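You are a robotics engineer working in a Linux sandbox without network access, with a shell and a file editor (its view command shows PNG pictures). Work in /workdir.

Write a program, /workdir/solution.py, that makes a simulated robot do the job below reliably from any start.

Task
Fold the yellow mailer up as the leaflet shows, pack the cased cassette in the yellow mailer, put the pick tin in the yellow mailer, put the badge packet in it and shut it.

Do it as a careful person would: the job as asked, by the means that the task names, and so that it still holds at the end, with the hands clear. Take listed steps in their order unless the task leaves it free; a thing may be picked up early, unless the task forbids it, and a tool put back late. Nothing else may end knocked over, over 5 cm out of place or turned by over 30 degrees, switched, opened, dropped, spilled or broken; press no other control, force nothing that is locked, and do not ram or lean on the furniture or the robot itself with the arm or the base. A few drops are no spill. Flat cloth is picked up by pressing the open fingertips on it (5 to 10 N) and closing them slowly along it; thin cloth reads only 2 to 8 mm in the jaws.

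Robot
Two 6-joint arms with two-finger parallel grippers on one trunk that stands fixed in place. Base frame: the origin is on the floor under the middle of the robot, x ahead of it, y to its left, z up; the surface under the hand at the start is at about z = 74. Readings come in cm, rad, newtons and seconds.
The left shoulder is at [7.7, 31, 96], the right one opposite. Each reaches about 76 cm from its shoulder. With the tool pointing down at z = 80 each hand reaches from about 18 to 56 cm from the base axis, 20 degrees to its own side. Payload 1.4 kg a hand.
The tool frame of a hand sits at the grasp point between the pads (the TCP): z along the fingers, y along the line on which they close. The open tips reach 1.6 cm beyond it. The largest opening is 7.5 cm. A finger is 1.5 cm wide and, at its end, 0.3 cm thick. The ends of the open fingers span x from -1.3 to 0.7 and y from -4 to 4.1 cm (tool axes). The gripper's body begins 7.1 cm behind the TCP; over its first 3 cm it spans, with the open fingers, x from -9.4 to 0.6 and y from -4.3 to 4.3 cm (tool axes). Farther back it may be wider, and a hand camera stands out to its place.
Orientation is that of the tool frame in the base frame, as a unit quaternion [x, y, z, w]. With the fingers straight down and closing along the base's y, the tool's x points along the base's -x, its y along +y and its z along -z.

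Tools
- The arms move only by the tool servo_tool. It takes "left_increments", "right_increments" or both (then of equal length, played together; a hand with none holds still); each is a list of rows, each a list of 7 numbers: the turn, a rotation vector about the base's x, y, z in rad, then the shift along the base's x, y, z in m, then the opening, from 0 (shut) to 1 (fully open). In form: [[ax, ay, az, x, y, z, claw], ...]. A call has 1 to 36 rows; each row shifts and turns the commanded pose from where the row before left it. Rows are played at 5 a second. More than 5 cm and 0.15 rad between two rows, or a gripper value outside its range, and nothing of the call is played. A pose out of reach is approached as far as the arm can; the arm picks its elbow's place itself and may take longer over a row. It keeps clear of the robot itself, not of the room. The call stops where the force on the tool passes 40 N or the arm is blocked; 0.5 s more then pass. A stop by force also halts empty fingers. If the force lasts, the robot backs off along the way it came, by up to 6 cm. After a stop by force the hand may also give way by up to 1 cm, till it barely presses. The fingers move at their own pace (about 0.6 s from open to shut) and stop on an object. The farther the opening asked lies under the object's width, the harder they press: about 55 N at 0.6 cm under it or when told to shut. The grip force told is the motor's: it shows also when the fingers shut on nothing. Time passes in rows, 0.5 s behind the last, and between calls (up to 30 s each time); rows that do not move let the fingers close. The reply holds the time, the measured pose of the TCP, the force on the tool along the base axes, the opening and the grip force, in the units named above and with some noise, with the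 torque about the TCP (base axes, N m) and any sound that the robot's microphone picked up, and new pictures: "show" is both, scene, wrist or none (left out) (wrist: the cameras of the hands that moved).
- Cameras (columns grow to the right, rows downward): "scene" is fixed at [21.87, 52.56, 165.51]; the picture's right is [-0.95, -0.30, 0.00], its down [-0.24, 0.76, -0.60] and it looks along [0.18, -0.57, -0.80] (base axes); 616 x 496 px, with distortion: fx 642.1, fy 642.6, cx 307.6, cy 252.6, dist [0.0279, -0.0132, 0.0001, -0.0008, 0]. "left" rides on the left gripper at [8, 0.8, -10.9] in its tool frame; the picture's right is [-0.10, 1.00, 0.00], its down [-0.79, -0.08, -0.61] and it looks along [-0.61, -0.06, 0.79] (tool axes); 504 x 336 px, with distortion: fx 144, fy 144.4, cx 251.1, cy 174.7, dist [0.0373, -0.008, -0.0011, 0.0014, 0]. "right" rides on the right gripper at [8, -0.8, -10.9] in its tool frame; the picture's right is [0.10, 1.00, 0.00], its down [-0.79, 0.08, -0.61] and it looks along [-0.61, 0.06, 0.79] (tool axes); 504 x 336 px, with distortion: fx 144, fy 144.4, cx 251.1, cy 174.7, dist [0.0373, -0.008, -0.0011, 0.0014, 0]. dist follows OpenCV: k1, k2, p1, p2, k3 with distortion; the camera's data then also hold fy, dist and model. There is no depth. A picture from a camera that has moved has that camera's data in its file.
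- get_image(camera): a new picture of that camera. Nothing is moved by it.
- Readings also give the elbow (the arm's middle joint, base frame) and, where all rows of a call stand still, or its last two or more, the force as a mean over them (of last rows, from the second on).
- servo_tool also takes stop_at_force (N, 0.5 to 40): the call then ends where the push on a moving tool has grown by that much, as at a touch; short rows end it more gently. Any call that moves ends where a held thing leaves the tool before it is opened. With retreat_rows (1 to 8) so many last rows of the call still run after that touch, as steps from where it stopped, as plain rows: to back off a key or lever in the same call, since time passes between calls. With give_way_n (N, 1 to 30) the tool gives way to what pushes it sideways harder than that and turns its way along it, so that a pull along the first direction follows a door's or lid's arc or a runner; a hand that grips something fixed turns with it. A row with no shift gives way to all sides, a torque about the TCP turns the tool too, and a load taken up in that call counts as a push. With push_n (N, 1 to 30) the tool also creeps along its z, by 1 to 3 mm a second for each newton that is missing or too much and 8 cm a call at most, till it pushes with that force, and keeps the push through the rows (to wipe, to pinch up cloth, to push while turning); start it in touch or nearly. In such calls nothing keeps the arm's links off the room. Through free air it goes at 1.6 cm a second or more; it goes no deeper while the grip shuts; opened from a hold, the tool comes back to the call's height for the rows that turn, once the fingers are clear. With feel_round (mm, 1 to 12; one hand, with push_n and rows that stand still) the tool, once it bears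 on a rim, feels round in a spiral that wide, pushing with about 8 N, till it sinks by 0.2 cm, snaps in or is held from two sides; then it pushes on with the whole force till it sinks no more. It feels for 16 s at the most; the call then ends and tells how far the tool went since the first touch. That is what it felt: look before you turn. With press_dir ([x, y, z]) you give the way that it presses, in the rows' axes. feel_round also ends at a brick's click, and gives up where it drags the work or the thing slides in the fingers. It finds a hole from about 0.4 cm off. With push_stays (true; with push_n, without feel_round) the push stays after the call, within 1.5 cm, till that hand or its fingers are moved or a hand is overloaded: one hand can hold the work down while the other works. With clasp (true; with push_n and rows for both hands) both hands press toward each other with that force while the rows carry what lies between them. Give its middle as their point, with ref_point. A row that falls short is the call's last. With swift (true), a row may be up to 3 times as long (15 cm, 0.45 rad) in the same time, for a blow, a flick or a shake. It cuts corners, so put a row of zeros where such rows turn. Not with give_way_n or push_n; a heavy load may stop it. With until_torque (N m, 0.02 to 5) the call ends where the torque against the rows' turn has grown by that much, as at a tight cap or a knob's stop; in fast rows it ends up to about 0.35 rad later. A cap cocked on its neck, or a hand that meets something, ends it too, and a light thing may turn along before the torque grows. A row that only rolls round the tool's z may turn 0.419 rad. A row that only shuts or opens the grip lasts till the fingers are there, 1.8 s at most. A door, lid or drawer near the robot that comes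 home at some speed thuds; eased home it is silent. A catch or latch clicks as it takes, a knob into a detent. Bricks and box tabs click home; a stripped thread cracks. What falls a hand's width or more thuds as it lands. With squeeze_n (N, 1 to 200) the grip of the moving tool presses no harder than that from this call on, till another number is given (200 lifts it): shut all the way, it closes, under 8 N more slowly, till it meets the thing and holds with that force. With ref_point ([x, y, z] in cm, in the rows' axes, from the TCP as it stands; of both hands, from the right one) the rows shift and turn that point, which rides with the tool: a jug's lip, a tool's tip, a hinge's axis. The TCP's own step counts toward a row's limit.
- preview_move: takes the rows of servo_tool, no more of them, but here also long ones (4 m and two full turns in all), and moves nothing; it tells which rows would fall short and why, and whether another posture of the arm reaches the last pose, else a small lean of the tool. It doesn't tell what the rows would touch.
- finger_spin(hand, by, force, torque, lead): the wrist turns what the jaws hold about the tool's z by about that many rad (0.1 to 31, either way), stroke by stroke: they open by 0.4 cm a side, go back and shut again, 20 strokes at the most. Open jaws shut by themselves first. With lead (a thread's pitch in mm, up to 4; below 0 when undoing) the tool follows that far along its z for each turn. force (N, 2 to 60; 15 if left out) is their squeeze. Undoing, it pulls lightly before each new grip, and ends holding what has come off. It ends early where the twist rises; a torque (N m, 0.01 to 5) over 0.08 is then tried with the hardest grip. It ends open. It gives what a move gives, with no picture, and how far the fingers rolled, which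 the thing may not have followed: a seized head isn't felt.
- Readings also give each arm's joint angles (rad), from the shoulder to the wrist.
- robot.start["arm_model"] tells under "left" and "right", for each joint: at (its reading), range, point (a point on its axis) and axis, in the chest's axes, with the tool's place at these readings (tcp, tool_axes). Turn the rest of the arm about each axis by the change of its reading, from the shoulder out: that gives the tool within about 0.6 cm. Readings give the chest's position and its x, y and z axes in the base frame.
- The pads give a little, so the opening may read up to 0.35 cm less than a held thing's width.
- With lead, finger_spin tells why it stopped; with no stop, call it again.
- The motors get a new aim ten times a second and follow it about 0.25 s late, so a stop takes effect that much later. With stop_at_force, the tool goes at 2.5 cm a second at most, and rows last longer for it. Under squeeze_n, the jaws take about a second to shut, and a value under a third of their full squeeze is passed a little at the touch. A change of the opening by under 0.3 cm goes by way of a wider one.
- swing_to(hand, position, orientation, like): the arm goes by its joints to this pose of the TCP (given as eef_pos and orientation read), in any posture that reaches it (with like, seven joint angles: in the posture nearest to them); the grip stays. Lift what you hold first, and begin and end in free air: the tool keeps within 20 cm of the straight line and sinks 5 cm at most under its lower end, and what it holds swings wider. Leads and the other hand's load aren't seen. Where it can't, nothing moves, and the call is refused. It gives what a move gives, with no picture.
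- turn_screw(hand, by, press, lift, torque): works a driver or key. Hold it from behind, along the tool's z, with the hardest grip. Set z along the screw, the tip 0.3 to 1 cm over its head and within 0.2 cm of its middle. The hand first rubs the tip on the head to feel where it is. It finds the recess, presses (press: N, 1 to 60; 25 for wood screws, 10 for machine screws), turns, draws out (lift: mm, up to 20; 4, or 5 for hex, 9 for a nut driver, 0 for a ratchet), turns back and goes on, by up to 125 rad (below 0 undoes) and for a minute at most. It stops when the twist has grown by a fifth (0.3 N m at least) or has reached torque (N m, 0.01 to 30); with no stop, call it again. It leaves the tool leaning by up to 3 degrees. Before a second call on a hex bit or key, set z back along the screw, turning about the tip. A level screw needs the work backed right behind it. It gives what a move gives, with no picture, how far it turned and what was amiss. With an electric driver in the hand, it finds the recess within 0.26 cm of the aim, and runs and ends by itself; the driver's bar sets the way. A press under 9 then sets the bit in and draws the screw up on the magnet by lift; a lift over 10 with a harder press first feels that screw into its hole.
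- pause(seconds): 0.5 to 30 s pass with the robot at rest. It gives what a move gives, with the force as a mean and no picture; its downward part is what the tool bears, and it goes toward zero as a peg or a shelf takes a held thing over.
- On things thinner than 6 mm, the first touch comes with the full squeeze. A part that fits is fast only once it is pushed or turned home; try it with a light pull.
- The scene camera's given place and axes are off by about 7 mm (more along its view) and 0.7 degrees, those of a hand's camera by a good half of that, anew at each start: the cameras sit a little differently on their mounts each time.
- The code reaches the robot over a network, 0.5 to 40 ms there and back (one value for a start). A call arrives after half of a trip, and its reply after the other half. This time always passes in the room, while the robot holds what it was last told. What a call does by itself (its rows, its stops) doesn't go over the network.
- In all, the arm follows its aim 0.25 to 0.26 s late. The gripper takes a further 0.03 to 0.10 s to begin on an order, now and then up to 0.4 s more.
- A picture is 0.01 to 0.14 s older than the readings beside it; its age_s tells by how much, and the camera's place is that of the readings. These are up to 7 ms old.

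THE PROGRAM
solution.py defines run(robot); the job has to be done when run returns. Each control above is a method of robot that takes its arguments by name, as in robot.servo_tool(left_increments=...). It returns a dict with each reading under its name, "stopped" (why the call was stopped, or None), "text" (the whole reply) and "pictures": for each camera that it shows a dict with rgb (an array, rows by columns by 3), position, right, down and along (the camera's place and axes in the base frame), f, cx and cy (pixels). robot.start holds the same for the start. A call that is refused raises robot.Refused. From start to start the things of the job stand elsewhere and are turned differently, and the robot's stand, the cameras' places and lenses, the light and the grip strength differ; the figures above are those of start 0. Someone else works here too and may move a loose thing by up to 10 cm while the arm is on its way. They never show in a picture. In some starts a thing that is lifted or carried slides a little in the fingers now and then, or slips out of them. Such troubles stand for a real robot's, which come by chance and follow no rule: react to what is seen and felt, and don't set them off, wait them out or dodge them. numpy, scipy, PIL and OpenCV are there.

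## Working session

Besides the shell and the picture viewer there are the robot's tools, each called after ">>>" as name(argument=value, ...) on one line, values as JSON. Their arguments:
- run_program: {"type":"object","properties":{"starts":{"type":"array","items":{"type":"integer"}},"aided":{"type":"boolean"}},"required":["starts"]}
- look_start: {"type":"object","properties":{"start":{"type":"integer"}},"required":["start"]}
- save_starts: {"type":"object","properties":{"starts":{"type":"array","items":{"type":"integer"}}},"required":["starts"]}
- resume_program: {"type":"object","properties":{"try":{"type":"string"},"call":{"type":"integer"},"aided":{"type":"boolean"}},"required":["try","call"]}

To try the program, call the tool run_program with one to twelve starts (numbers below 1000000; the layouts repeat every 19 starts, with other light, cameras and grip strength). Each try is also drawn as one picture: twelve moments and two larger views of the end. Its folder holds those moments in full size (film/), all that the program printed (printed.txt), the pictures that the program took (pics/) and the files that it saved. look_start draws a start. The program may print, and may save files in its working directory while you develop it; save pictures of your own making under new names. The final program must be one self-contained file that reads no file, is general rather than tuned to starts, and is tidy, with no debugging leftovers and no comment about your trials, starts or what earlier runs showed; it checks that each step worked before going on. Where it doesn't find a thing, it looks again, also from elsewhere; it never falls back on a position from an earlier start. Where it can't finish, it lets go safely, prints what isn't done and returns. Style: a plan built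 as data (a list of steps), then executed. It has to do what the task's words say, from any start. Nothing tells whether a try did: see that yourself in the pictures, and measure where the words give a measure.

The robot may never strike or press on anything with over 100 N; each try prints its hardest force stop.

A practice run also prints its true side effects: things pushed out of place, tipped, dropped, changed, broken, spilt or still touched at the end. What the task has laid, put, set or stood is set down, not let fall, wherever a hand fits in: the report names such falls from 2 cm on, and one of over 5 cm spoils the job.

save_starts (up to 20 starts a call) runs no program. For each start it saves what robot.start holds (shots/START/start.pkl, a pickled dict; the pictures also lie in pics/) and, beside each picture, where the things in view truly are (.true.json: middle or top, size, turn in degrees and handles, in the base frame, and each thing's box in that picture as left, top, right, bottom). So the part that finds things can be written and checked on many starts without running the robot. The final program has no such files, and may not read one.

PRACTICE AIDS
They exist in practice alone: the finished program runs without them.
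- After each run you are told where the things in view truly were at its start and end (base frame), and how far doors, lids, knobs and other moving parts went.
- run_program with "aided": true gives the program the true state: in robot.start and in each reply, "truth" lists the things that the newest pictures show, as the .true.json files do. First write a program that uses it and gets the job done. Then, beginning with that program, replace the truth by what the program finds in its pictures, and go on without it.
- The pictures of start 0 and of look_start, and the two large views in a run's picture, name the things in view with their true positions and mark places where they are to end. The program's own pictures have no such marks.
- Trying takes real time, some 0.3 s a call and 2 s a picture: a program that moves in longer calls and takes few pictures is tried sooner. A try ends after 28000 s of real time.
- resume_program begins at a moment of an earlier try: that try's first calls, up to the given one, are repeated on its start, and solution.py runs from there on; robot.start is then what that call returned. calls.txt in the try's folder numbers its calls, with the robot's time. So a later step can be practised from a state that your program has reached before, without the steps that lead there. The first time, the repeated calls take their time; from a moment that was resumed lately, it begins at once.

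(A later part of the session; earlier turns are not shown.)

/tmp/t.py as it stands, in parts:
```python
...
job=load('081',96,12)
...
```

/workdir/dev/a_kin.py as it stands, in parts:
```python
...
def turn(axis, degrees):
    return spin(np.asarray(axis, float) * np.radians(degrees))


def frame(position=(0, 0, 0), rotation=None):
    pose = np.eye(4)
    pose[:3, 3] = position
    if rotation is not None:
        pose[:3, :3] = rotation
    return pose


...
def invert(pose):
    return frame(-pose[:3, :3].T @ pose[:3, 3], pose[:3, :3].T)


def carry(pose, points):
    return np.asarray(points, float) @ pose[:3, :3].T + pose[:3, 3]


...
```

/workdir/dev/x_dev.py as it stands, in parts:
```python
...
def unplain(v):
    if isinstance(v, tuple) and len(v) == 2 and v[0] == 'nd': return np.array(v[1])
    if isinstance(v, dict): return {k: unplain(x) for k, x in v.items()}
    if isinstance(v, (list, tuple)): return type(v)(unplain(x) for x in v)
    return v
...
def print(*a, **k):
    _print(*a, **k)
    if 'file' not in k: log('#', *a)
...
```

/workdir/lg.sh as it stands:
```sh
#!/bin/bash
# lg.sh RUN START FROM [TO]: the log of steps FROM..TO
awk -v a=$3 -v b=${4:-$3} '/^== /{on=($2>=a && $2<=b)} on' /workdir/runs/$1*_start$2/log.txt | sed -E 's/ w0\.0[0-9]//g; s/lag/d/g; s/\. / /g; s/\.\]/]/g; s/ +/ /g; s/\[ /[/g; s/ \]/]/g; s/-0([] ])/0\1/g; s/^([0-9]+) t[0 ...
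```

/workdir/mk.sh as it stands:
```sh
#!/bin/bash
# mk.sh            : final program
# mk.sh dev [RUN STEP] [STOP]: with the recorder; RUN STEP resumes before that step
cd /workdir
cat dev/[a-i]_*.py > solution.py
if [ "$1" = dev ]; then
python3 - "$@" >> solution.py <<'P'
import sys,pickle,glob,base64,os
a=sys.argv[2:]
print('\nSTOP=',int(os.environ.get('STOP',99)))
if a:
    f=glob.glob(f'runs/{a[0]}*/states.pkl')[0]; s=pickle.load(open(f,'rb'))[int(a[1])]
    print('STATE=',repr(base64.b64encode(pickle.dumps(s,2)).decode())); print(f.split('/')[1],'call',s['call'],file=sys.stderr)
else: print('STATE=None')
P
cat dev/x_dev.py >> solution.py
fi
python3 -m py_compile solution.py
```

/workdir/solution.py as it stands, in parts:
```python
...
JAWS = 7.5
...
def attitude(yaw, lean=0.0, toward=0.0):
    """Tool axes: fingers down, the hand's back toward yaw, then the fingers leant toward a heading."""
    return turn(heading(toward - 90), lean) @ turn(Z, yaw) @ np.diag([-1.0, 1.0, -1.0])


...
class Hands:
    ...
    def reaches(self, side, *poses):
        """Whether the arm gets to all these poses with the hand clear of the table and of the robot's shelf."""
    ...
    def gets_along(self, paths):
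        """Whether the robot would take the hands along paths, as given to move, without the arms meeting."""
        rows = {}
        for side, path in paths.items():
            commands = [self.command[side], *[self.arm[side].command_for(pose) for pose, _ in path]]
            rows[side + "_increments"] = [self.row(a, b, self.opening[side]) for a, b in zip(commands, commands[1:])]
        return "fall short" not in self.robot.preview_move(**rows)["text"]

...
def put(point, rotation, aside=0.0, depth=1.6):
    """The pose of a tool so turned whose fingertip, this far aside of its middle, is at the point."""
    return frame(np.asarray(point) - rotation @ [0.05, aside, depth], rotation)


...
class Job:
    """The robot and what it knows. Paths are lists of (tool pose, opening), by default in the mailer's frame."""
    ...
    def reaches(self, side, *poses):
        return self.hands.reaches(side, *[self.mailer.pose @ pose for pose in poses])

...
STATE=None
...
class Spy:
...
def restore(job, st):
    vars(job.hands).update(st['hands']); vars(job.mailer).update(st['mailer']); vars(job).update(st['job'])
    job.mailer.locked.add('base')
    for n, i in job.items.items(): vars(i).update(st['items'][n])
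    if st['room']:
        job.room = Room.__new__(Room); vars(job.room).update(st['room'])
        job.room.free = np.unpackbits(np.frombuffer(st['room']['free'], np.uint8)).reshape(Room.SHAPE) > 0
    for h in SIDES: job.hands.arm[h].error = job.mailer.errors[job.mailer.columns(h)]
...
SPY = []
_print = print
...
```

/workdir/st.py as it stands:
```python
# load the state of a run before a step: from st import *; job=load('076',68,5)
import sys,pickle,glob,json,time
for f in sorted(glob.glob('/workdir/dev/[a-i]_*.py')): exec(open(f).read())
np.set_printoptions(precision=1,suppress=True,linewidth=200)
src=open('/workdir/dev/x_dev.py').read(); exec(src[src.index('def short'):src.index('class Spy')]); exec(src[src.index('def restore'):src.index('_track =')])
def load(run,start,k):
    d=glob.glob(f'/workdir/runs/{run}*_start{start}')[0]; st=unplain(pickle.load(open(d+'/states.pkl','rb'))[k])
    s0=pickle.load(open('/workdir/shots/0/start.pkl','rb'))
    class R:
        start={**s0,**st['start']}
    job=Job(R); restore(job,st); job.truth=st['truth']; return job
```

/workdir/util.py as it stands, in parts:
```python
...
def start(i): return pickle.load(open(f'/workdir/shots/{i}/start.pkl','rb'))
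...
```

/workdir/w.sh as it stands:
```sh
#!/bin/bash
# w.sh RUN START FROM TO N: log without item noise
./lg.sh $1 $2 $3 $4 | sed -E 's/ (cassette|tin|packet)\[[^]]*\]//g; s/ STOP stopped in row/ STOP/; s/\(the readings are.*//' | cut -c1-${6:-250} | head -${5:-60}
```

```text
truly, parts that move: yellow mailer left front ear turns from 90 (shut) to 0 (open) degrees: -0 at the start, -19.7 to 163.6 on the way, 89.5 at the end; yellow mailer right front ear turns from 90 (shut) to 0 (open) degrees: -0 at the start, -19.7 to 163.6 on the way, 89.5 at the end; yellow mailer right outer wall turns from 90 (shut) to 0 (open) degrees: -0 at the start, -0.1 to 90.4 on the way, 89.6 at the end; yellow mailer right wall top turns from 90 (shut) to 0 (open) degrees: 0 at the start, -0.3 to 97.8 on the way, 89.4 at the end; yellow mailer front wall turns from 90 (shut) to 0 (open) degrees: -0 at the start, -0 to 143.7 on the way, 85.6 at the end; yellow mailer right inner wall turns from 90 (shut) to 0 (open) degrees: 0 at the start, -0.1 to 103.4 on the way, 90.1 at the end; yellow mailer left wall top turns from 90 (shut) to 0 (open) degrees: 0 at the start, -0.1 to 99 on the way, 86 at the end; yellow mailer left inner wall turns from 90 (shut) to 0 (open) degrees: 0 at the start, -0.1 to 120.3 on the way, 93.4 at the end
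Not yet done: square the blank up.
ALL DONE t 636.9

start 188: the program ran to its end; ended at 679 s after 558 calls; force stops 0; side effects: none; picture: runs/090_start188/film.png
truly, at the start (base frame, cm): yellow mailer middle [27.9, -7.2, 74.1], turned -107.0 degrees; cased cassette middle [32.8, -40.0, 77.4], turned 11.0 degrees; yellow mailer inside top [28.2, -7.3, 74.3], turned -107.0 degrees; pick tin middle [20.7, 12.5, 74.8], turned 18.0 degrees; badge packet middle [33.2, 25.3, 74.8], turned -42.0 degrees; yellow mailer left wall top middle [32.8, 9.1, 74.1], turned to 0.0 degrees (shut 90.0, open 0.0); yellow mailer left inner wall middle [33.9, 12.8, 74.1], turned to 0.0 degrees (shut 90.0, open 0.0); yellow mailer left outer wall middle [31.6, 5.3, 74.1], turned to -0.0 degrees (shut 90.0, open 0.0); yellow mailer right back ear middle [33.5, -21.0, 74.1], turned to 0.0 degrees (shut 90.0, open 0.0); yellow mailer left front ear middle [22.2, 6.7, 74.1], turned to -0.0 degrees (shut 90.0, open 0.0); yellow mailer left back ear middle [40.2, 1.2, 74.1], turned to 0.0 degrees (shut 90.0, open 0.0); yellow mailer right lid wing middle [42.8, -23.1, 74.1], turned to 0.0 degrees (shut 90.0, open 0.0); yellow mailer right outer wall middle [24.1, -19.6, 74.1], turned to -0.0 degrees (shut 90.0, open 0.0); yellow mailer right wall top middle [23.0, -23.4, 74.1], turned to 0.0 degrees (shut 90.0, open 0.0); yellow mailer back wall middle [37.0, -9.9, 74.1], turned to -0.0 degrees (shut 90.0, open 0.0); yellow mailer right inner wall middle [21.8, -27.2, 74.1], turned to 0.0 degrees (shut 90.0, open 0.0)
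truly, at the end (base frame, cm): yellow mailer middle [38.3, -1.0, 74.1], turned -89.0 degrees; yellow mailer left wall top middle [38.2, 8.0, 81.5], turned to 86.9 degrees (shut 90.0, open 0.0); yellow mailer right wall top middle [38.4, -10.0, 81.5], turned to 87.8 degrees (shut 90.0, open 0.0); yellow mailer left front ear middle [34.7, 8.0, 77.8], turned to 89.5 degrees (shut 90.0, open 0.0); yellow mailer left outer wall middle [38.2, 8.4, 77.8], turned to 89.6 degrees (shut 90.0, open 0.0); yellow mailer left lid wing middle [39.1, 7.3, 78.6], turned to 89.2 degrees (shut 90.0, open 0.0); yellow mailer left inner wall middle [38.2, 7.6, 77.9], turned to 92.5 degrees (shut 90.0, open 0.0); yellow mailer right front ear middle [34.9, -10.0, 77.8], turned to 89.5 degrees (shut 90.0, open 0.0); yellow mailer right outer wall middle [38.4, -10.3, 77.8], turned to 89.6 degrees (shut 90.0, open 0.0); yellow mailer right inner wall middle [38.4, -9.6, 77.9], turned to 91.7 degrees (shut 90.0, open 0.0); yellow mailer right lid wing middle [39.2, -9.2, 78.6], turned to 89.2 degrees (shut 90.0, open 0.0); yellow mailer lid middle [39.1, -1.0, 81.3], turned to 96.4 degrees (shut 90.0, open 0.0); yellow mailer tuck flap middle [33.0, -1.0, 77.9], turned to 82.5 degrees (shut 90.0, open 0.0); yellow mailer front wall middle [32.1, -1.0, 77.8], turned to 86.1 degrees (shut 90.0, open 0.0); purple plug middle [28.4, 36.1, 74.6], turned 0.0 degrees; yellow mailer back wall middle [44.5, -0.9, 77.8], turned to 84.9 degrees (shut 90.0, open 0.0)
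truly, parts that move: yellow mailer left wall top turns from 90 (shut) to 0 (open) degrees: 0 at the start, -0.2 to 99.3 on the way, 86.9 at the end; yellow mailer left inner wall turns from 90 (shut) to 0 (open) degrees: 0 at the start, -0.1 to 120.5 on the way, 92.5 at the end; yellow mailer left outer wall turns from 90 (shut) to 0 (open) degrees: -0 at the start, -0 to 90.4 on the way, 89.6 at the end; yellow mailer right back ear turns from 90 (shut) to 0 (open) degrees: 0 at the start, 0 to 172 on the way, 89.5 at the end; yellow mailer left front ear turns from 90 (shut) to 0 (open) degrees: -0 at the start, -22.3 to 166.5 on the way, 89.5 at the end; yellow mailer left back ear turns from 90 (shut) to 0 (open) degrees: 0 at the start, 0 to 172 on the way, 89.5 at the end; yellow mailer right lid wing turns from 90 (shut) to 0 (open) degrees: 0 at the start, 0 to 91.3 on the way, 89.2 at the end; yellow mailer right outer wall turns from 90 (shut) to 0 (open) degrees: -0 at the start, -0 to 90.4 on the way, 89.6 at the end
Trouble (fold the right back ear): the finger does not get under the right back ear.
Not yet done: fold the right back ear.
ALL DONE t 678.5

start 189: the program ran to its end; ended at 634 s after 513 calls; force stops 0; side effects: none; picture: runs/090_start189/film.png
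truly, at the start (base frame, cm): yellow mailer middle [24.7, -12.9, 74.1], turned -79.0 degrees; cased cassette middle [50.4, -41.9, 77.4], turned -1.0 degrees; yellow mailer inside top [25.1, -12.8, 74.3], turned -79.0 degrees; pick tin middle [38.3, 17.5, 74.8], turned 12.0 degrees; badge packet middle [51.2, 7.6, 74.8], turned -22.0 degrees; yellow mailer left back ear middle [31.8, 0.3, 74.1], turned to 0.0 degrees (shut 90.0, open 0.0); yellow mailer left wall top middle [21.5, 3.8, 74.1], turned to 0.0 degrees (shut 90.0, open 0.0); yellow mailer left outer wall middle [22.3, -0.1, 74.1], turned to -0.0 degrees (shut 90.0, open 0.0); yellow mailer left inner wall middle [20.8, 7.7, 74.1], turned to 0.0 degrees (shut 90.0, open 0.0); yellow mailer right back ear middle [36.2, -22.5, 74.1], turned to 0.0 degrees (shut 90.0, open 0.0); yellow mailer right outer wall middle [27.2, -25.6, 74.1], turned to -0.0 degrees (shut 90.0, open 0.0); yellow mailer right wall top middle [27.9, -29.5, 74.1], turned to 0.0 degrees (shut 90.0, open 0.0); yellow mailer left lid wing middle [41.3, 1.4, 74.1], turned to 0.0 degrees (shut 90.0, open 0.0); yellow mailer right inner wall middle [28.7, -33.4, 74.1], turned to 0.0 degrees (shut 90.0, open 0.0); yellow mailer back wall middle [34.1, -11.1, 74.1], turned to -0.0 degrees (shut 90.0, open 0.0); yellow mailer left front ear middle [13.3, -3.2, 74.1], turned to -0.0 degrees (shut 90.0, open 0.0)
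truly, at the end (base frame, cm): yellow mailer left wall top middle [38.6, 7.3, 81.5], turned to 85.9 degrees (shut 90.0, open 0.0); yellow mailer right wall top middle [38.4, -10.7, 81.5], turned to 80.3 degrees (shut 90.0, open 0.0); yellow mailer left front ear middle [35.2, 7.4, 77.8], turned to 89.5 degrees (shut 90.0, open 0.0); yellow mailer left outer wall middle [38.6, 7.7, 77.8], turned to 89.6 degrees (shut 90.0, open 0.0); yellow mailer left lid wing middle [39.5, 6.5, 78.5], turned to 89.2 degrees (shut 90.0, open 0.0); yellow mailer left inner wall middle [38.6, 6.9, 77.9], turned to 93.6 degrees (shut 90.0, open 0.0); yellow mailer right front ear middle [34.9, -10.7, 77.8], turned to 89.5 degrees (shut 90.0, open 0.0); yellow mailer right outer wall middle [38.4, -11.0, 77.8], turned to 89.7 degrees (shut 90.0, open 0.0); yellow mailer right inner wall middle [38.4, -10.3, 78.0], turned to 99.1 degrees (shut 90.0, open 0.0); purple plug middle [28.4, 31.1, 74.6], turned 0.0 degrees; yellow mailer lid middle [39.3, -1.7, 81.3], turned to 96.3 degrees (shut 90.0, open 0.0); yellow mailer tuck flap middle [33.2, -1.6, 77.8], turned to 82.6 degrees (shut 90.0, open 0.0); yellow mailer front wall middle [32.4, -1.6, 77.8], turned to 86.4 degrees (shut 90.0, open 0.0); yellow mailer back wall middle [44.7, -1.8, 77.8], turned to 85.2 degrees (shut 90.0, open 0.0); orange plug middle [52.4, 37.7, 74.6], turned 0.0 degrees; green plug middle [55.4, 38.8, 74.6], turned 0.0 degrees
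truly, parts that move: yellow mailer left back ear turns from 90 (shut) to 0 (open) degrees: 0 at the start, 0 to 172 on the way, 89.5 at the end; yellow mailer left wall top turns from 90 (shut) to 0 (open) degrees: 0 at the start, -0.2 to 91 on the way, 85.9 at the end; yellow mailer left outer wall turns from 90 (shut) to 0 (open) degrees: -0 at the start, -0.1 to 90.4 on the way, 89.6 at the end; yellow mailer left inner wall turns from 90 (shut) to 0 (open) degrees: 0 at the start, 0 to 120.8 on the way, 93.6 at the end; yellow mailer right back ear turns from 90 (shut) to 0 (open) degrees: 0 at the start, 0 to 172 on the way, 89.5 at the end; yellow mailer right outer wall turns from 90 (shut) to 0 (open) degrees: -0 at the start, -0.1 to 90.4 on the way, 89.7 at the end; yellow mailer right wall top turns from 90 (shut) to 0 (open) degrees: 0 at the start, -0.1 to 90.7 on the way, 80.3 at the end; yellow mailer left lid wing turns from 90 (shut) to 0 (open) degrees: 0 at the start, -2.8 to 95 on the way, 89.2 at the end
ALL DONE t 633.5

start 190: the program ran to its end; ended at 674 s after 542 calls; force stops 0; side effects: none; picture: runs/090_start190/film.png
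truly, at the start (base frame, cm): yellow mailer middle [33.8, -5.7, 74.1], turned -123.0 degrees; cased cassette middle [44.9, -38.7, 77.4], turned -26.0 degrees; yellow mailer inside top [34.1, -5.9, 74.3], turned -123.0 degrees; pick tin middle [66.3, 20.4, 74.8], turned -179.0 degrees; badge packet middle [56.6, 25.4, 74.8], turned 176.0 degrees; modular synthesiser middle [43.3, 56.5, 77.1], turned -90.0 degrees; yellow mailer right outer wall middle [26.8, -16.7, 74.1], turned to -0.0 degrees (shut 90.0, open 0.0); yellow mailer right back ear middle [35.4, -20.6, 74.1], turned to 0.0 degrees (shut 90.0, open 0.0); yellow mailer right wall top middle [24.6, -20.0, 74.1], turned to 0.0 degrees (shut 90.0, open 0.0); yellow mailer back wall middle [41.8, -10.9, 74.1], turned to -0.0 degrees (shut 90.0, open 0.0); yellow plug middle [27.4, 41.8, 74.6], turned 0.0 degrees; yellow mailer right front ear middle [19.6, -10.5, 74.1], turned to -0.0 degrees (shut 90.0, open 0.0); red plug middle [24.4, 42.1, 74.6], turned 0.0 degrees; yellow mailer front wall middle [25.8, -0.6, 74.1], turned to -0.0 degrees (shut 90.0, open 0.0); blue plug middle [30.4, 37.7, 74.6], turned 0.0 degrees; yellow mailer right inner wall middle [22.5, -23.3, 74.1], turned to 0.0 degrees (shut 90.0, open 0.0)
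truly, at the end (base frame, cm): yellow mailer left wall top middle [37.9, 7.5, 81.5], turned to 86.2 degrees (shut 90.0, open 0.0); yellow mailer left front ear middle [34.4, 7.4, 77.9], turned to 89.5 degrees (shut 90.0, open 0.0); yellow mailer right wall top middle [38.2, -10.6, 81.5], turned to 89.4 degrees (shut 90.0, open 0.0); yellow mailer left outer wall middle [37.9, 7.8, 77.8], turned to 89.6 degrees (shut 90.0, open 0.0); yellow mailer left lid wing middle [38.8, 6.7, 78.6], turned to 89.2 degrees (shut 90.0, open 0.0); yellow mailer left inner wall middle [37.9, 7.1, 77.9], turned to 93.2 degrees (shut 90.0, open 0.0); yellow mailer right front ear middle [34.6, -10.6, 77.9], turned to 89.5 degrees (shut 90.0, open 0.0); yellow mailer right outer wall middle [38.2, -10.9, 77.8], turned to 89.6 degrees (shut 90.0, open 0.0); yellow mailer right inner wall middle [38.2, -10.2, 77.9], turned to 90.0 degrees (shut 90.0, open 0.0); yellow mailer right lid wing middle [39.0, -9.8, 78.6], turned to 89.2 degrees (shut 90.0, open 0.0); yellow mailer lid middle [38.9, -1.6, 81.3], turned to 96.3 degrees (shut 90.0, open 0.0); yellow mailer tuck flap middle [32.8, -1.6, 77.9], turned to 82.6 degrees (shut 90.0, open 0.0); yellow mailer front wall middle [31.9, -1.7, 77.8], turned to 85.3 degrees (shut 90.0, open 0.0); purple plug middle [33.4, 36.1, 74.6], turned 0.0 degrees; yellow mailer back wall middle [44.3, -1.5, 77.8], turned to 84.9 degrees (shut 90.0, open 0.0); blue plug middle [30.4, 37.7, 74.6], turned 0.0 degrees
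truly, parts that move: yellow mailer right outer wall turns from 90 (shut) to 0 (open) degrees: -0 at the start, -0.3 to 90.4 on the way, 89.6 at the end; yellow mailer right back ear turns from 90 (shut) to 0 (open) degrees: 0 at the start, 0 to 172 on the way, 89.5 at the end; yellow mailer right wall top turns from 90 (shut) to 0 (open) degrees: 0 at the start, -0.3 to 96.6 on the way, 89.4 at the end; yellow mailer back wall turns from 90 (shut) to 0 (open) degrees: -0 at the start, -0 to 92.3 on the way, 84.9 at the end; yellow mailer right front ear turns from 90 (shut) to 0 (open) degrees: -0 at the start, -15.7 to 164.6 on the way, 89.5 at the end; yellow mailer front wall turns from 90 (shut) to 0 (open) degrees: -0 at the start, -0 to 142.4 on the way, 85.3 at the end; yellow mailer right inner wall turns from 90 (shut) to 0 (open) degrees: 0 at the start, -0.1 to 104 on the way, 90 at the end; yellow mailer left outer wall turns from 90 (shut) to 0 (open) degrees: -0 at the start, -0.8 to 90.4 on the way, 89.6 at the end
Trouble (make room for folding): the arms stopped in row 4 (right hand): the held thing left the tool; the commanded pose is now the measured one.
Not yet done: make room for folding.
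ALL DONE t 673.7

start 191: the program ran to its end; ended at 734 s after 605 calls; force stops 0; side effects: none; picture: runs/090_start191/film.png
truly, at the start (base frame, cm): yellow mailer middle [42.7, 8.6, 74.1], turned -105.0 degrees; cased cassette middle [43.9, -31.1, 77.4], turned 5.0 degrees; yellow mailer inside top [43.1, 8.5, 74.3], turned -105.0 degrees; pick tin middle [57.3, 37.4, 74.8], turned 33.0 degrees; badge packet middle [36.1, 37.6, 74.8], turned -1.0 degrees; yellow mailer right front ear middle [30.7, -0.3, 74.1], turned to -0.0 degrees (shut 90.0, open 0.0); red plug middle [34.4, 52.1, 74.6], turned 0.0 degrees; yellow plug middle [37.4, 51.8, 74.6], turned 0.0 degrees; yellow mailer right wall top middle [38.5, -7.8, 74.1], turned to 0.0 degrees (shut 90.0, open 0.0); yellow mailer right outer wall middle [39.5, -3.9, 74.1], turned to -0.0 degrees (shut 90.0, open 0.0); yellow mailer right inner wall middle [37.5, -11.6, 74.1], turned to 0.0 degrees (shut 90.0, open 0.0); blue plug middle [40.4, 47.7, 74.6], turned 0.0 degrees; yellow mailer front wall middle [33.5, 11.0, 74.1], turned to -0.0 degrees (shut 90.0, open 0.0); purple plug middle [43.4, 46.1, 74.6], turned 0.0 degrees; yellow mailer right back ear middle [48.9, -5.0, 74.1], turned to 0.0 degrees (shut 90.0, open 0.0); modular synthesiser middle [53.3, 66.5, 77.1], turned -90.0 degrees
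truly, at the end (base frame, cm): yellow mailer left wall top middle [34.8, 7.4, 81.5], turned to 87.1 degrees (shut 90.0, open 0.0); yellow mailer left outer wall middle [34.8, 7.8, 77.8], turned to 89.6 degrees (shut 90.0, open 0.0); yellow mailer left lid wing middle [35.8, 6.7, 78.5], turned to 89.2 degrees (shut 90.0, open 0.0); yellow mailer right wall top middle [36.6, -10.5, 81.5], turned to 88.1 degrees (shut 90.0, open 0.0); yellow mailer left inner wall middle [34.9, 7.1, 77.9], turned to 92.3 degrees (shut 90.0, open 0.0); yellow mailer left front ear middle [31.4, 7.1, 77.8], turned to 89.5 degrees (shut 90.0, open 0.0); yellow mailer right front ear middle [33.1, -10.8, 77.8], turned to 89.5 degrees (shut 90.0, open 0.0); yellow mailer right outer wall middle [36.7, -10.8, 77.8], turned to 89.6 degrees (shut 90.0, open 0.0); yellow mailer right lid wing middle [37.4, -9.7, 78.5], turned to 89.1 degrees (shut 90.0, open 0.0); yellow mailer right inner wall middle [36.6, -10.1, 77.9], turned to 91.4 degrees (shut 90.0, open 0.0); yellow mailer lid middle [36.5, -1.5, 81.3], turned to 96.4 degrees (shut 90.0, open 0.0); yellow mailer tuck flap middle [30.5, -2.1, 77.8], turned to 82.6 degrees (shut 90.0, open 0.0); yellow mailer back wall middle [41.9, -0.9, 77.8], turned to 85.1 degrees (shut 90.0, open 0.0); yellow mailer front wall middle [29.6, -2.1, 77.8], turned to 86.1 degrees (shut 90.0, open 0.0); purple plug middle [43.4, 46.1, 74.6], turned 0.0 degrees; blue plug middle [40.4, 47.7, 74.6], turned 0.0 degrees
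truly, parts that move: yellow mailer right front ear turns from 90 (shut) to 0 (open) degrees: -0 at the start, -25 to 166.1 on the way, 89.5 at the end; yellow mailer right wall top turns from 90 (shut) to 0 (open) degrees: 0 at the start, -0.3 to 91 on the way, 88.1 at the end; yellow mailer right outer wall turns from 90 (shut) to 0 (open) degrees: -0 at the start, -0.6 to 90.5 on the way, 89.6 at the end; yellow mailer right inner wall turns from 90 (shut) to 0 (open) degrees: 0 at the start, -0.1 to 121.3 on the way, 91.4 at the end; yellow mailer front wall turns from 90 (shut) to 0 (open) degrees: -0 at the start, -0 to 145.7 on the way, 86.1 at the end; yellow mailer right back ear turns from 90 (shut) to 0 (open) degrees: 0 at the start, 0 to 172 on the way, 89.5 at the end; yellow mailer left front ear turns from 90 (shut) to 0 (open) degrees: -0 at the start, -25 to 163.2 on the way, 89.5 at the end; yellow mailer left outer wall turns from 90 (shut) to 0 (open) degrees: -0 at the start, -0.1 to 90.4 on the way, 89.6 at the end
Not yet done: bend the back wall further.
Trouble (shut the lid): the arms fell short with the right hand.
Not yet done: shut the lid.
Trouble (shut the lid): the arms fell short with the right hand.
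Not yet done: shut the lid.
ALL DONE t 733.4
```

```bash
cd /workdir; for s in 189 186 187; do ./w.sh 090 $s 16 16 70 200 | tail -n +14 | grep -v '^[0-9]* 274' | head -22; done
```

```text
307 1873>1858 L[-8.6 2.7 4.6] d[-0.1 0.1 -0.4] F[-1 0 0] w3.13
308 1873>1859 L[-9.6 0.9 11.5] d[0 -0.1 -0.1] F[1 1 -4] w3.13
309 1860>1063 L[-20.4 -2.4 17.4] d[-0.2 0.1 -0.3] F[1 0 -1] w4.06
 LOOK31 pics..117 ok 0.84/515 0.2s M[36.1 -4 74 -90.4] err[-0.3 0.1 -0.4] 
313 1875>1832 R[8.3 1.5 3.2] d[1.6 -1 -0.4] F[-1 1 1] w1.66 g9 | rwt=75 riw=106 M[36.5 -2.9 74.2 -89 0]
314 1875>1834 R[7 2 4.2] d[2.8 -1.4 -1.4] F[1 0 8] w0.94 g58 | rwt=66 riw=113 M[37 -2.1 74.7 -89 4]
315 1875>1835 R[8.1 0.8 3.1] d[0.8 -0.3 -0.1] F[-4 2 0] w0.82 g52 | rwt=63 riw=117 M[35.9 -3 74.4 -90 1]
316 1875>1837 R[8.4 0.7 3] d[0.5 -0.1 0.1] F[0 0 -1] w1.01 g5 | rwt=69 riw=110
317 1875>1839 R[7.7 1.8 1.6] d[1.1 -1.4 -2.5] F[2 -5 22] w1.00 g6 M[36.6 -2.8 74.2 -90 0]
318 1875>1839 R[7.7 1.8 1.6] d[1.2 -1.6 -3.1] F[4 -7 30] w1.00 g7
319 1875>1842 R[8.7 0.6 1.8] d[0.2 0 0.7] F[0 0 0] w0.95 M[35.3 -3.7 74.3 -90 1] STOP 5 (right hand): the held thing left the tool; the c
322 1875>1842 R[9.1 0.2 2.1] d[-0.2 0.3 0.4] F[1 0 -3] w0.95 g2 L[-21 -2.4 17.2] d[0 0 -0.1] F[0 1 1] w4.06
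323 1875>1834 R[9.1 0.2 2.2] d[-0.2 0.3 0.3] F[-1 -1 0] w0.83 g57
324 1875>1835 R[9.1 0.1 2.6] d[-0.2 0.4 0.4] F[-1 1 -2] w0.83 g57 M[34.9 -4.2 74.9 -90 2]
325 1875>1837 R[9.1 0.2 2.7] d[-0.2 0.3 0.3] F[0 1 -1] w0.88 g21
326 1875>1839 R[7.9 2.6 1.8] d[1 -2.3 -2.6] F[2 -4 15] w0.88 g20 M[37.5 -3 74.3 -90 1]
327 1875>1839 R[7.9 2.7 1.8] d[1 -2.5 -3.3] F[3 -7 21] w0.88 g20 | rwt=73
328 1875>1839 R[7.9 2.7 1.7] d[1 -2.7 -3.8] F[4 -8 29] w0.88 g21 | rwt=80 riw=100 !heard: click, click
329 1875>1842 R[8.9 0.7 2.4] d[0 -0.1 0.2] F[0 1 -2] w0.88 g21 M[35.1 -3.9 74.8 -90 5]
330 1875>1848 R[9 0.4 2.7] d[-0.1 0.2 0.3] F[0 0 -1] w2.49 M[35 -3.9 74.1 -90 0]
331 1876>1858 R[9 0.4 2.7] d[0 0.2 0.3] F[0 -1 -1] w3.22
332 1876>1859 R[9.6 -1.7 9.9] d[0 0.2 0.3] F[-1 0 -1] w3.22
346 1873>1858 L[-8.5 3.1 4.4] d[0 0 -0.1] F[-1 -1 0] w3.17
347 1873>1859 L[-9.5 1.1 11.4] d[0.1 0.1 0] F[1 2 -3] w3.17
348 1860>1063 L[-20.5 -1.9 17.1] d[0 0 -0.1] F[-1 2 0] w4.03
 LOOK35 pics..131 ok 0.83/568 0.2s M[36.1 2.1 73.9 -90.2] err[0 -0.5 -0.2] 
352 1875>1832 R[7.6 1.7 3.4] d[2.2 -1.1 -0.8] F[-3 3 0] w1.40 g4 | rwt=70 riw=110 M[36.5 4 74.2 -89 0] STOP 6 (right hand): the held thing left the tool; the c
355 1875>1832 R[8.6 1.4 3.4] d[1.3 -0.8 -0.7] F[1 -1 0] w1.63 g4 L[-20.9 -2.3 17.2] d[0 0 -0.1] F[0 0 1] w4.03 | rwt=74 riw=107 M[36.2 3.3 74.2 -89 0]
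356 1875>1834 R[7 1.8 4.4] d[2.8 -1.2 -1.8] F[-2 2 6] w0.94 g52 | rwt=61 riw=118 M[36.7 4.4 74.7 -89 3]
357 1875>1835 R[7.8 1.2 3.5] d[1.1 -0.6 -0.5] F[-4 2 2] w0.81 g49 M[36.2 3.9 74.7 -90 3]
358 1875>1837 R[8.2 1 3.5] d[0.6 -0.4 -0.4] F[-2 1 2] w0.98 g3 | rwt=69 riw=110 M[36.1 3.3 74.2 -90 0]
359 1875>1839 R[7.9 1.6 1.5] d[0.9 -1.3 -2.5] F[2 -3 16] w1.01 g4
360 1875>1839 R[7.8 1.6 1.5] d[1 -1.4 -3.1] F[6 -5 22] w1.01 g5
361 1875>1839 R[7.7 1.6 1.4] d[1.1 -1.6 -3.8] F[6 -6 28] w1.03 g5
362 1875>1842 R[9.2 0.4 2.1] d[-0.2 0.2 0.5] F[0 -1 1] w0.96 M[35 2.3 74.4 -90 2] STOP 5 (right hand): the held thing left the tool; the c
365 1875>1842 R[9.2 0.4 2.2] d[-0.2 0.2 0.3] F[-5 4 -4] w0.97 L[-20.9 -2.3 17.2] d[0 0 0] F[-1 0 0] w4.03
366 1875>1834 R[9.2 0.3 2.2] d[-0.3 0.2 0.4] F[1 -1 0] w0.84 g49
367 1875>1835 R[9.2 0.1 2.4] d[-0.3 0.5 0.6] F[-5 4 -3] w0.84 g50
368 1875>1837 R[9.2 0.3 2.6] d[-0.3 0.3 0.4] F[0 0 -1] w0.92 g7
369 1875>1839 R[8.2 1.7 1.4] d[0.7 -1.3 -2.4] F[2 -3 15] w0.92 g8 | rwt=80 riw=100 M[36.4 3.2 74.2 -90 0] !heard: click, click
370 1875>1839 R[8.1 1.6 1.4] d[0.8 -1.5 -3] F[3 -5 21] w0.92 g7
371 1875>1839 R[8.1 1.6 1.3] d[0.8 -1.7 -3.6] F[5 -6 25] w0.92 g8 | rwt=84 riw=96
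372 1875>1842 R[9.2 0.4 2.1] d[-0.3 0.1 0.4] F[-1 0 -2] w0.92 g8 M[34.9 2.3 74.6 -90 3]
373 1875>1848 R[9.1 0.4 2.7] d[-0.2 0.1 0.3] F[0 0 -2] w2.53 M[35 2.4 74.1 -90 0]
339 1873>1858 L[-8.4 2.9 4.2] d[0.2 0 0] F[-4 -1 1] w3.16
340 1873>1859 L[-9.2 1.1 11.4] d[0 -0.2 0] F[-1 -1 0] w3.16
341 1860>1063 L[-20.2 -2.8 17.2] d[-0.1 -0.1 -0.1] F[0 1 0] w3.98
 LOOK35 pics..129 ok 0.82/394 0.2s M[37.1 -5.6 73.9 -89.8] err[-0.9 0 0.2] 
345 1875>1832 R[7.9 2 3.4] d[2 -1.3 -0.7] F[3 -2 1] w1.92 | rwt=78 riw=101 M[38.4 -4.4 74.1 -89 0] STOP 6 (right hand): the held thing left the tool; the c
348 1875>1832 R[8.6 1.7 3.3] d[1.3 -1.1 -0.7] F[-1 0 -1] w1.65 g4 L[-20.6 -3.2 17.1] d[0 0.1 0] F[0 1 2] w3.98 M[38.1 -4.9 74.1 -89 0]
349 1875>1834 R[7.4 2.1 4.2] d[2.4 -1.5 -1.6] F[2 -1 8] w0.97 g47 M[38.6 -4.1 74.7 -88 3]
350 1875>1835 R[8.6 0.8 3.3] d[0.3 -0.3 -0.2] F[-2 2 0] w0.88 g40 M[37.3 -5.1 74.4 -89 1]
351 1875>1837 R[8.7 0.7 3.2] d[0.2 -0.2 -0.2] F[-2 0 -1] w0.96 g3
352 1875>1839 R[8.6 1.3 1.2] d[0.3 -1 -2.1] F[3 -7 20] w0.95 g2 | rwt=90 riw=90 M[37.7 -5.2 74.1 -90 0]
353 1875>1839 R[8.5 1.3 1.1] d[0.4 -1.2 -2.8] F[4 -9 29] w0.95 g2
354 1875>1842 R[9.3 0.1 2.1] d[-0.4 0.4 0.5] F[-1 1 -3] w0.95 g2 M[36.4 -5.9 74.6 -90 2]
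355 1875>1848 R[9 0.5 2.8] d[-0.1 0.1 0.2] F[1 -1 -2] w2.45 M[36.5 -5.9 74.1 -90 0]
356 1876>1858 R[9.1 0.4 2.8] d[-0.1 0.1 0.3] F[0 -1 -1] w3.24
357 1876>1859 R[9.4 -1.6 9.9] d[0.1 0.2 0.2] F[1 0 -4] w3.24
358 1860>1063 R[21.3 -3.3 16.9] d[0.1 0 0] F[0 -1 0] w3.97
 LOOK36 pics..132 ok 0.85/668 0.2s M[35.8 -5.9 73.7 -90] err[-0.7 0 0] bw=85(85)
```

```bash
cd /workdir && cat > fin.py <<'E'
# fin.py RUN : last true places of the items in the mailer's frame
import sys,glob,pickle,numpy as np
from st import *
for d in sorted(glob.glob(f'runs/{sys.argv[1]}_start*')):
    S=pickle.load(open(d+'/states.pkl','rb')); st=unplain(S[21]) if 21 in S else None
    if not st: print(d,'no state'); continue
    T=st['truth']; m=T['yellow mailer']; P=frame((*m['centre'][:2],74),turn(Z,m['yaw']))
    print(d[-3:], [(n.split()[1], carry(invert(P),T[n]['centre']).round(1).tolist(), round(T[n]['tilt'])) for n in ('cased cassette','pick tin','badge packet')], 'clicks',st['hands']['clicks'])
E
python3 fin.py 090; for s in 178 179 180 183 184 185 186 187 188 189 190 191; do echo $s $(grep -n -o 'heard: [a-z, ]*' runs/090_start$s/log.txt | tr '\n' ' '); done
```

```text
178 [('cassette', [-1.4, 4.1, 3.7], 90), ('tin', [3.1, -0.2, 1.1], 0), ('packet', [-3.1, -0.4, 1.1], 0)] clicks 4
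179 [('cassette', [-1.8, 3.9, 3.7], 90), ('tin', [3.2, -0.7, 1.1], 0), ('packet', [-3.1, -0.6, 1.1], 0)] clicks 4
180 [('cassette', [-1.5, 4.0, 3.7], 90), ('tin', [3.1, -0.3, 1.1], 0), ('packet', [-3.0, -0.8, 1.1], 0)] clicks 4
183 [('cassette', [-1.8, 3.9, 3.7], 90), ('tin', [3.1, -0.5, 1.1], 0), ('packet', [-3.1, -0.6, 1.1], 0)] clicks 4
184 [('cassette', [-1.8, 3.7, 3.7], 90), ('tin', [3.3, -1.0, 1.1], 0), ('packet', [-2.8, -0.8, 1.1], 0)] clicks 4
185 [('cassette', [-1.3, 3.8, 3.7], 90), ('tin', [3.1, -0.7, 1.1], 0), ('packet', [-3.0, -0.7, 1.1], 0)] clicks 4
186 [('cassette', [-1.5, 3.9, 3.7], 90), ('tin', [3.1, -0.6, 1.1], 0), ('packet', [-3.0, -0.6, 1.1], 0)] clicks 4
187 [('cassette', [-1.9, 4.3, 3.7], 90), ('tin', [3.5, 0.1, 1.1], 0), ('packet', [-3.1, -0.4, 1.1], 0)] clicks 4
188 [('cassette', [-1.4, 3.7, 3.7], 90), ('tin', [3.4, -0.8, 1.1], 0), ('packet', [-2.8, -1.2, 1.1], 0)] clicks 4
189 [('cassette', [-1.9, 4.2, 3.7], 90), ('tin', [3.1, -0.5, 1.1], 0), ('packet', [-3.1, -0.2, 1.1], 0)] clicks 4
190 [('cassette', [-1.9, 3.6, 3.7], 90), ('tin', [3.0, -0.9, 1.1], 0), ('packet', [-3.0, -0.8, 1.1], 0)] clicks 4
191 [('cassette', [-1.8, 3.8, 3.7], 90), ('tin', [3.3, -0.6, 1.1], 0), ('packet', [-3.0, -0.6, 1.1], 0)] clicks 4
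178 300:heard: click, click 337:heard: click, click
179 247:heard: click, click 280:heard: click, click
180 245:heard: click, click 289:heard: click, click
183 223:heard: click, click 266:heard: click, click
184 246:heard: click, click 275:heard: click, click
185 257:heard: click, click 304:heard: click, click
186 255:heard: click, click 301:heard: click, click
187 243:heard: click, click 278:heard: click, click
188 262:heard: click, click 304:heard: click, click
189 223:heard: click, click 267:heard: click, click
190 255:heard: click, click 287:heard: click, click
191 244:heard: click, click 303:heard: click, click
```

```bash
cd /workdir && ./w.sh 090 179 23 24 75 230 | grep -v '^[0-9]* 274'; echo; ./w.sh 090 191 23 23 22 230
```

```text
== 23 shut the lid call 499 t 598
 LOOK51 pics..186 ok 0.83/788 0.2s M[41.1 -1.6 73.8 -92.6] err[-0.8 0.2 0.4] 
503 2058 L[3 11 5.5] d[0.1 0.2 -0.5] F[-4 -7 1] w5.52
504 2059 L[3 9.9 5.7] d[0.1 -0.7 -0.7] F[2 6 0] w5.49 M[40.9 -1.7 74.1 -92 0]
505 2060>2050 R[-0.3 -2.3 22] d[-0.3 -0.1 0.2] F[-6 5 3] w7.50
 LOOK52 pics..189 ok 0.74/397 0.2s M[40.1 -1.5 74 -92] err[-0.8 0.2 0] 
509 2062>2050 R[-0.2 -2.4 17.2] d[-0.4 -0.1 -0.1] F[4 -3 -1] w7.50 | tuck=49
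510 2064>2050 R[-0.3 -2.9 15.2] d[-0.4 0.1 0.2] F[1 1 1] w7.46 | lid=52 tuck=61
511 2064>2050 R[-0.2 -2.5 13.9] d[-0.5 0.6 -0.1] F[0 -1 2] w7.46 | tuck=73
512 2064>2050 R[-0.2 -2.2 12.7] d[-0.5 1.9 -0.3] F[2 -3 2] w7.47 | lid=57 tuck=82 !right hand out of reach, row 3 (row 3: the arm would meet the other arm; short by 0.4 cm a
513 2064>2050 R[-0.2 -2.2 12.7] d[-0.5 3.1 -0.9] F[1 -4 2] w7.47 !right hand out of reach, row 1 (row 1: the arm would meet the other arm; short by 0.5 cm a
# Trouble (shut the lid): the arms fell short with the right hand.
514 2152>2140 R[-0.1 -4 13.7] d[-0.1 1.8 -0.9] F[-2 2 0] w7.47 | tuck=58
515 2152>2140 L[3 10.9 5.7] d[0.1 -0.2 -0.1] F[0 0 0] w6.49
516 2152>2143 L[0 10.7 7.7] d[-0.1 0 0.2] F[2 5 -1] w6.49
517 2144>1063 R[23.1 -7.7 17.5] d[-0.2 1.9 -0.8] F[0 0 0] w4.04 L[-19.3 -7.1 16.9] d[0.1 -0.1 0.1] F[0 0 0] w4.04 | tuck=44 M[40.6 -2.1 74.1 -88 0]
 LOOK53 pics..192 ok 0.84/733 0.6s M[39.9 -2 73.9 -87.8] err[-0.7 0.1 0.2] lid=53(55) tuck=41(44)
# Not yet done: shut the lid.
 LOOK54 pics..195 ok 0.84/732 0.2s M[39.8 -2 73.9 -87.8] err[-0.8 0.1 0.2] 
526 2058 L[3 11.2 5.2] d[0.1 0 -0.1] F[-2 0 3] w5.55
527 2059 L[3 10 5.5] d[0.1 -0.8 -0.4] F[2 5 0] w5.54 | lid=47 M[39.7 -2.2 74.1 -87 0]
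528 2060>2050 R[-0.5 -2.3 22.2] d[-0.2 -0.1 0] F[-2 2 1] w7.53
 LOOK55 pics..198 ok 0.73/370 0.2s M[38.8 -2 74 -87.4] err[-0.9 0.2 -0.4] 
532 2062>2050 R[-0.6 -2.6 17.4] d[-0.1 0 -0.4] F[0 1 2] w7.53
533 2064>2050 R[-0.6 -2.8 15.2] d[-0.1 0.2 -0.1] F[4 -3 1] w7.53 | lid=50 tuck=65
534 2064>2050 R[-0.5 -2.6 13.6] d[-0.2 0.7 -0.1] F[1 -2 2] w7.53 | lid=54 tuck=76
535 2064>2050 R[-0.4 -2.3 12.8] d[-0.2 2 -0.4] F[2 -4 1] w7.53 | tuck=84 !right hand out of reach, row 3 (row 3: the arm would meet the other arm; short by 0.4 cm a
536 2064>2050 R[-0.4 -2.3 12.8] d[-0.2 3.2 -1] F[1 -4 2] w7.53 !right hand out of reach, row 1 (row 1: the arm would meet the other arm; short by 0.5 cm a
# Trouble (shut the lid): the arms fell short with the right hand.
537 2152>2140 R[-0.6 -3.8 14.2] d[0.1 1.6 -1.4] F[0 2 2] w7.53 | tuck=60
538 2152>2140 L[3 11 5.8] d[0.2 -0.2 -0.2] F[0 -1 1] w6.51
539 2152>2143 L[0 10.7 7.5] d[-0.1 -0.1 0.4] F[1 3 -1] w6.51
540 2144>1063 R[21.9 -8.2 17.4] d[0.1 1.8 -1] F[0 1 0] w4.04 L[-19.9 -4.5 16.8] d[-0.1 -0.1 0.3] F[-1 -1 -2] w4.01 | tuck=45
 LOOK56 pics..201 ok 0.79/647 0.6s M[38.6 -2.3 73.9 -84.4] err[-0.8 0.2 0.6] lid=54(55) tuck=43(45)
# Not yet done: shut the lid.
 LOOK57 pics..204 ok 0.78/651 0.2s M[38.6 -2.3 73.9 -84.4] err[-0.8 0.2 0.6] 
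549 2058 L[2.9 11.4 5.4] d[0.1 -0.2 -0.4] F[-4 -7 1] w5.41
550 2059 L[3 9.9 5.3] d[0.1 -0.7 -0.3] F[2 7 -1] w5.40 M[38.4 -2.6 74.1 -84 0]
551 2060>2050 R[-0.5 -2.4 22.4] d[-0.2 0 -0.2] F[4 -6 -4] w7.49
 LOOK58 pics..207 ok 0.77/370 0.2s M[37.5 -2.4 74 -84.4] err[-0.8 0.2 -0.4] 
555 2062>2050 R[-0.4 -2.4 17.2] d[-0.3 -0.1 -0.3] F[0 2 2] w7.49
556 2064>2050 R[-0.5 -2.5 15.5] d[-0.2 -0.1 -0.3] F[3 -2 -2] w7.49 | tuck=58
557 2064>2050 R[-0.4 -2.4 13.9] d[-0.2 0.3 -0.5] F[1 -1 3] w7.49 | lid=57 tuck=70
558 2064>2050 R[-0.3 -2.1 11.9] d[-0.3 1.4 0.2] F[1 -4 2] w7.49 | lid=63 tuck=83
559 2064>2050 R[-0.3 -1.6 11.4] d[-0.3 2 0.6] F[1 -6 1] w7.49 | tuck=92
560 2066>2050 R[-0.3 -1.6 11] d[-0.3 1.8 0.8] F[-2 2 3] w5.63 g2 | tuck=105
561 2066>2050 R[-0.3 -1.7 10.4] d[-0.3 1.7 0.9] F[-1 -2 2] w5.38 g1 | lid=67 tuck=109
562 2066>2050 R[-0.3 -1.8 9.9] d[-0.3 1.3 0.7] F[1 -1 2] w5.22
563 2066>2050 R[-0.4 -1.7 10.1] d[-0.3 0.9 0.1] F[0 -1 3] w5.11 g2
564 2066>2050 R[-0.5 -1.6 10.1] d[-0.1 0.4 -0.8] F[1 -3 3] w5.53 g2
565 2069>2050 R[-0.8 -2 9.9] d[0.1 -0.9 -1.2] F[2 -2 3] w6.30 g3 | tuck=97
566 2069>2050 R[-1 -2.4 9.7] d[0.3 -2 -1.8] F[2 1 4] w7.48 g1
567 2069>2050 R[-1.2 -3.6 8.1] d[0.5 -2.3 -1.7] F[1 2 4] w7.48 | lid=88 tuck=88 M[37.9 -2.5 74.1 -83 0]
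568 2069>2050 R[-1.3 -3.9 7.4] d[0.6 -2.5 -2.4] F[1 5 11] w7.47 | lid=95 tuck=84
569 2072 R[-0.4 -6.5 14.7] d[-0.2 -0.1 0.4] F[0 -1 -1] w7.46 M[37 -2.9 74.1 -83 0]
570 2073 L[-14 11.3 6.6] d[0 -0.1 0.5] F[0 1 -2] w5.41
571 2074>1063 R[21.3 -6 16.5] d[0 -0.1 0.1] F[-1 1 1] w3.99 L[-20.4 -1.9 16.8] d[0 -0.1 0.3] F[0 1 0] w4.05
 LOOK59 pics..210 ok 0.94/743 0.5s M[36.1 -2.9 73.9 -82.4] err[-0.9 0 0.6] lid=95(95) tuck=81(84)
== 24 press the lid home call 574 t 684
575 2079 R[-0.1 -2.9 13.1] d[0 -0.1 0] F[5 -4 -2]
576 2080 R[-0.1 -2.9 7.1] d[0 0 -4.1] F[2 -3 24]
577 2081 R[0.2 -3.1 12.7] d[-0.2 0.1 0.3] F[0 0 -2]
578 2082>1063 R[20.8 -4.7 17.2] d[-0.2 -0.2 -0.1] F[-2 5 1] w3.98 L[-20.9 0.7 16.9] d[-0.1 -0.1 0.2] F[-1 0 0] w4.05
 LOOK60 pics..213 ok 0.92/726 0.2s M[36.1 -2.8 74 -82.5] err[-0.9 0.1 0.5] lid=91(97)
# ALL DONE t 693.7

== 23 shut the lid call 526 t 642
 LOOK50 pics..185 ok 0.88/818 0.2s M[41.4 -0.8 73.7 -88.9] err[-0.1 0.3 0.1] 
530 2058 L[3 11 5.2] d[0 0.2 -0.2] F[-4 -9 2] w5.48
531 2059 L[2.9 9.9 5.5] d[0.1 -0.7 -0.5] F[3 9 -1] w5.47 M[40.4 -1 74.1 -88 0]
532 2060>2050 R[-0.8 -2.1 21.9] d[0.2 -0.4 0.3] F[5 -4 -2] w7.25
 LOOK51 pics..188 ok 0.77/448 0.2s M[40.3 -0.8 73.9 -88.1] err[-0.1 0.2 -0.1] 
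536 2062>2050 R[-0.8 -1.8 19] d[0.1 -0.9 -1.8] F[-1 1 0] w7.25 !right hand out of reach, row 4 (row 4: the arm would meet the other arm; short by 1.0 cm a
537 2064>2050 R[-0.8 -1.8 19] d[0.1 -1.5 -4.8] F[-2 1 0] w7.25 !right hand out of reach, row 1 (row 1: the arm would meet the other arm; short by 0.5 cm a
# Trouble (shut the lid): the arms fell short with the right hand.
538 2152>2140 R[-0.8 -0.5 23.9] d[0 -1.3 -4.8] F[1 -2 -2] w7.25
539 2152>2140 L[3 10.9 5.3] d[0.1 -0.1 0] F[0 1 0] w6.47
540 2152>2143 L[-0.2 11 7.4] d[0.1 -0.2 0.3] F[2 3 -2] w6.47
541 2144>1063 R[22.8 -5.7 21.8] d[0.2 -1.5 -4.7] F[-1 1 -2] w4.03 L[-19 -5.9 17] d[0 0 0.1] F[0 0 0] w3.99 M[39.9 -0.9 74.1 -87 0]
542 274>2252 R[23 -7.1 16.9] d[0 -0.1 0] F[0 1 2] w4.03
543 274>2252 L[-19 -5.8 17.1] d[0 0 0] F[2 6 1] w3.99
 LOOK52 pics..191 ok 0.86/779 0.6s M[39.8 -0.7 73.7 -86.5] err[-0.1 0.2 0.5] lid=43(43) tuck=44(46)
# Not yet done: shut the lid.
 LOOK53 pics..194 ok 0.86/777 0.2s M[39.8 -0.7 73.7 -86.5] err[-0.1 0.2 0.5] 
550 2058 L[3.1 11.2 5.4] d[-0.1 0 -0.4] F[-4 -6 2] w5.58
551 2059 L[3.1 10.2 5.7] d[-0.1 -1 -0.7] F[3 5 1] w5.59 M[39.1 -0.9 74.1 -86 0]
552 2060>2050 R[-0.6 -2.5 22.1] d[-0.1 0.1 0.1] F[3 -3 -1] w7.51
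 LOOK54 pics..197 ok 0.78/448 0.2s M[39 -0.7 73.9 -85.6] err[-0.1 0.2 0.4] 
```

```bash
cd /workdir && cat > dev/x_scan.py <<'E'


def run(robot):
    st = unplain(pickle.loads(base64.b64decode(STATE)))
    spy = Spy(robot); SPY.append(spy)
    spy.start.update(st['start']); job = spy.job = Job(spy); restore(job, st)
    job.hands.robot = robot
    P = job.mailer.pose
    def fork(x, y, z, lean, tilt):
        rotation = turn(X, lean) @ turn(Y, tilt) @ attitude(180)
        return frame((x, y, z) - rotation @ [0.7, JAWS / 2, 1.6], rotation)
    def margin(px=3, pl=54, ph=0, fx=0, tilt=20, shift=0):
        Q = frame((shift, 0, 0)) @ P
        prop = Q @ put((px, 9.6, 5.3), attitude(ph, pl, ph))
        if not job.hands.reaches('left', prop): return 'noreach'
        for extra in (8, 6, 5, 4, 3, 2, 1, 0, -1, -2):
            path = [fork(fx + 10, -12, 21, 15, tilt), fork(fx, -6 + extra / 2, 21, 15, tilt), fork(fx, -6 + extra / 2, 15.8, 15, tilt), fork(fx, -5.5 + extra, 12.3, 18, tilt), fork(fx, -4.1 + extra, 10.8, 18, tilt)]
            if job.hands.gets_along({'left': [(prop, 5.5)] * len(path), 'right': [(Q @ p, JAWS) for p in path]}): return extra
    for k in [{}, dict(px=2), dict(px=1), dict(px=0), dict(fx=1), dict(fx=2), dict(tilt=25), dict(tilt=30), dict(pl=58), dict(pl=62), dict(ph=-8), dict(ph=-15),
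              dict(px=2, pl=58, tilt=25), dict(px=1.5, pl=57, ph=-6), dict(shift=-3), dict(shift=2)]:
        _print(k, margin(**k))
E
./mk.sh dev 090_start191 23; cat dev/x_scan.py >> solution.py
```

```text
090_start191 call 526
```

```bash
cd /workdir && sed -i 's/    job.hands.robot = robot/    job.hands.robot = robot; job.hands.command = {s: job.hands.read_pose(s) for s in SIDES}; job.hands.aim = dict(job.hands.command); job.stand_by()/' dev/x_scan.py && ./mk.sh dev 090_start191 23; cat dev/x_scan.py >> solution.py
```

```text
090_start191 call 526
```

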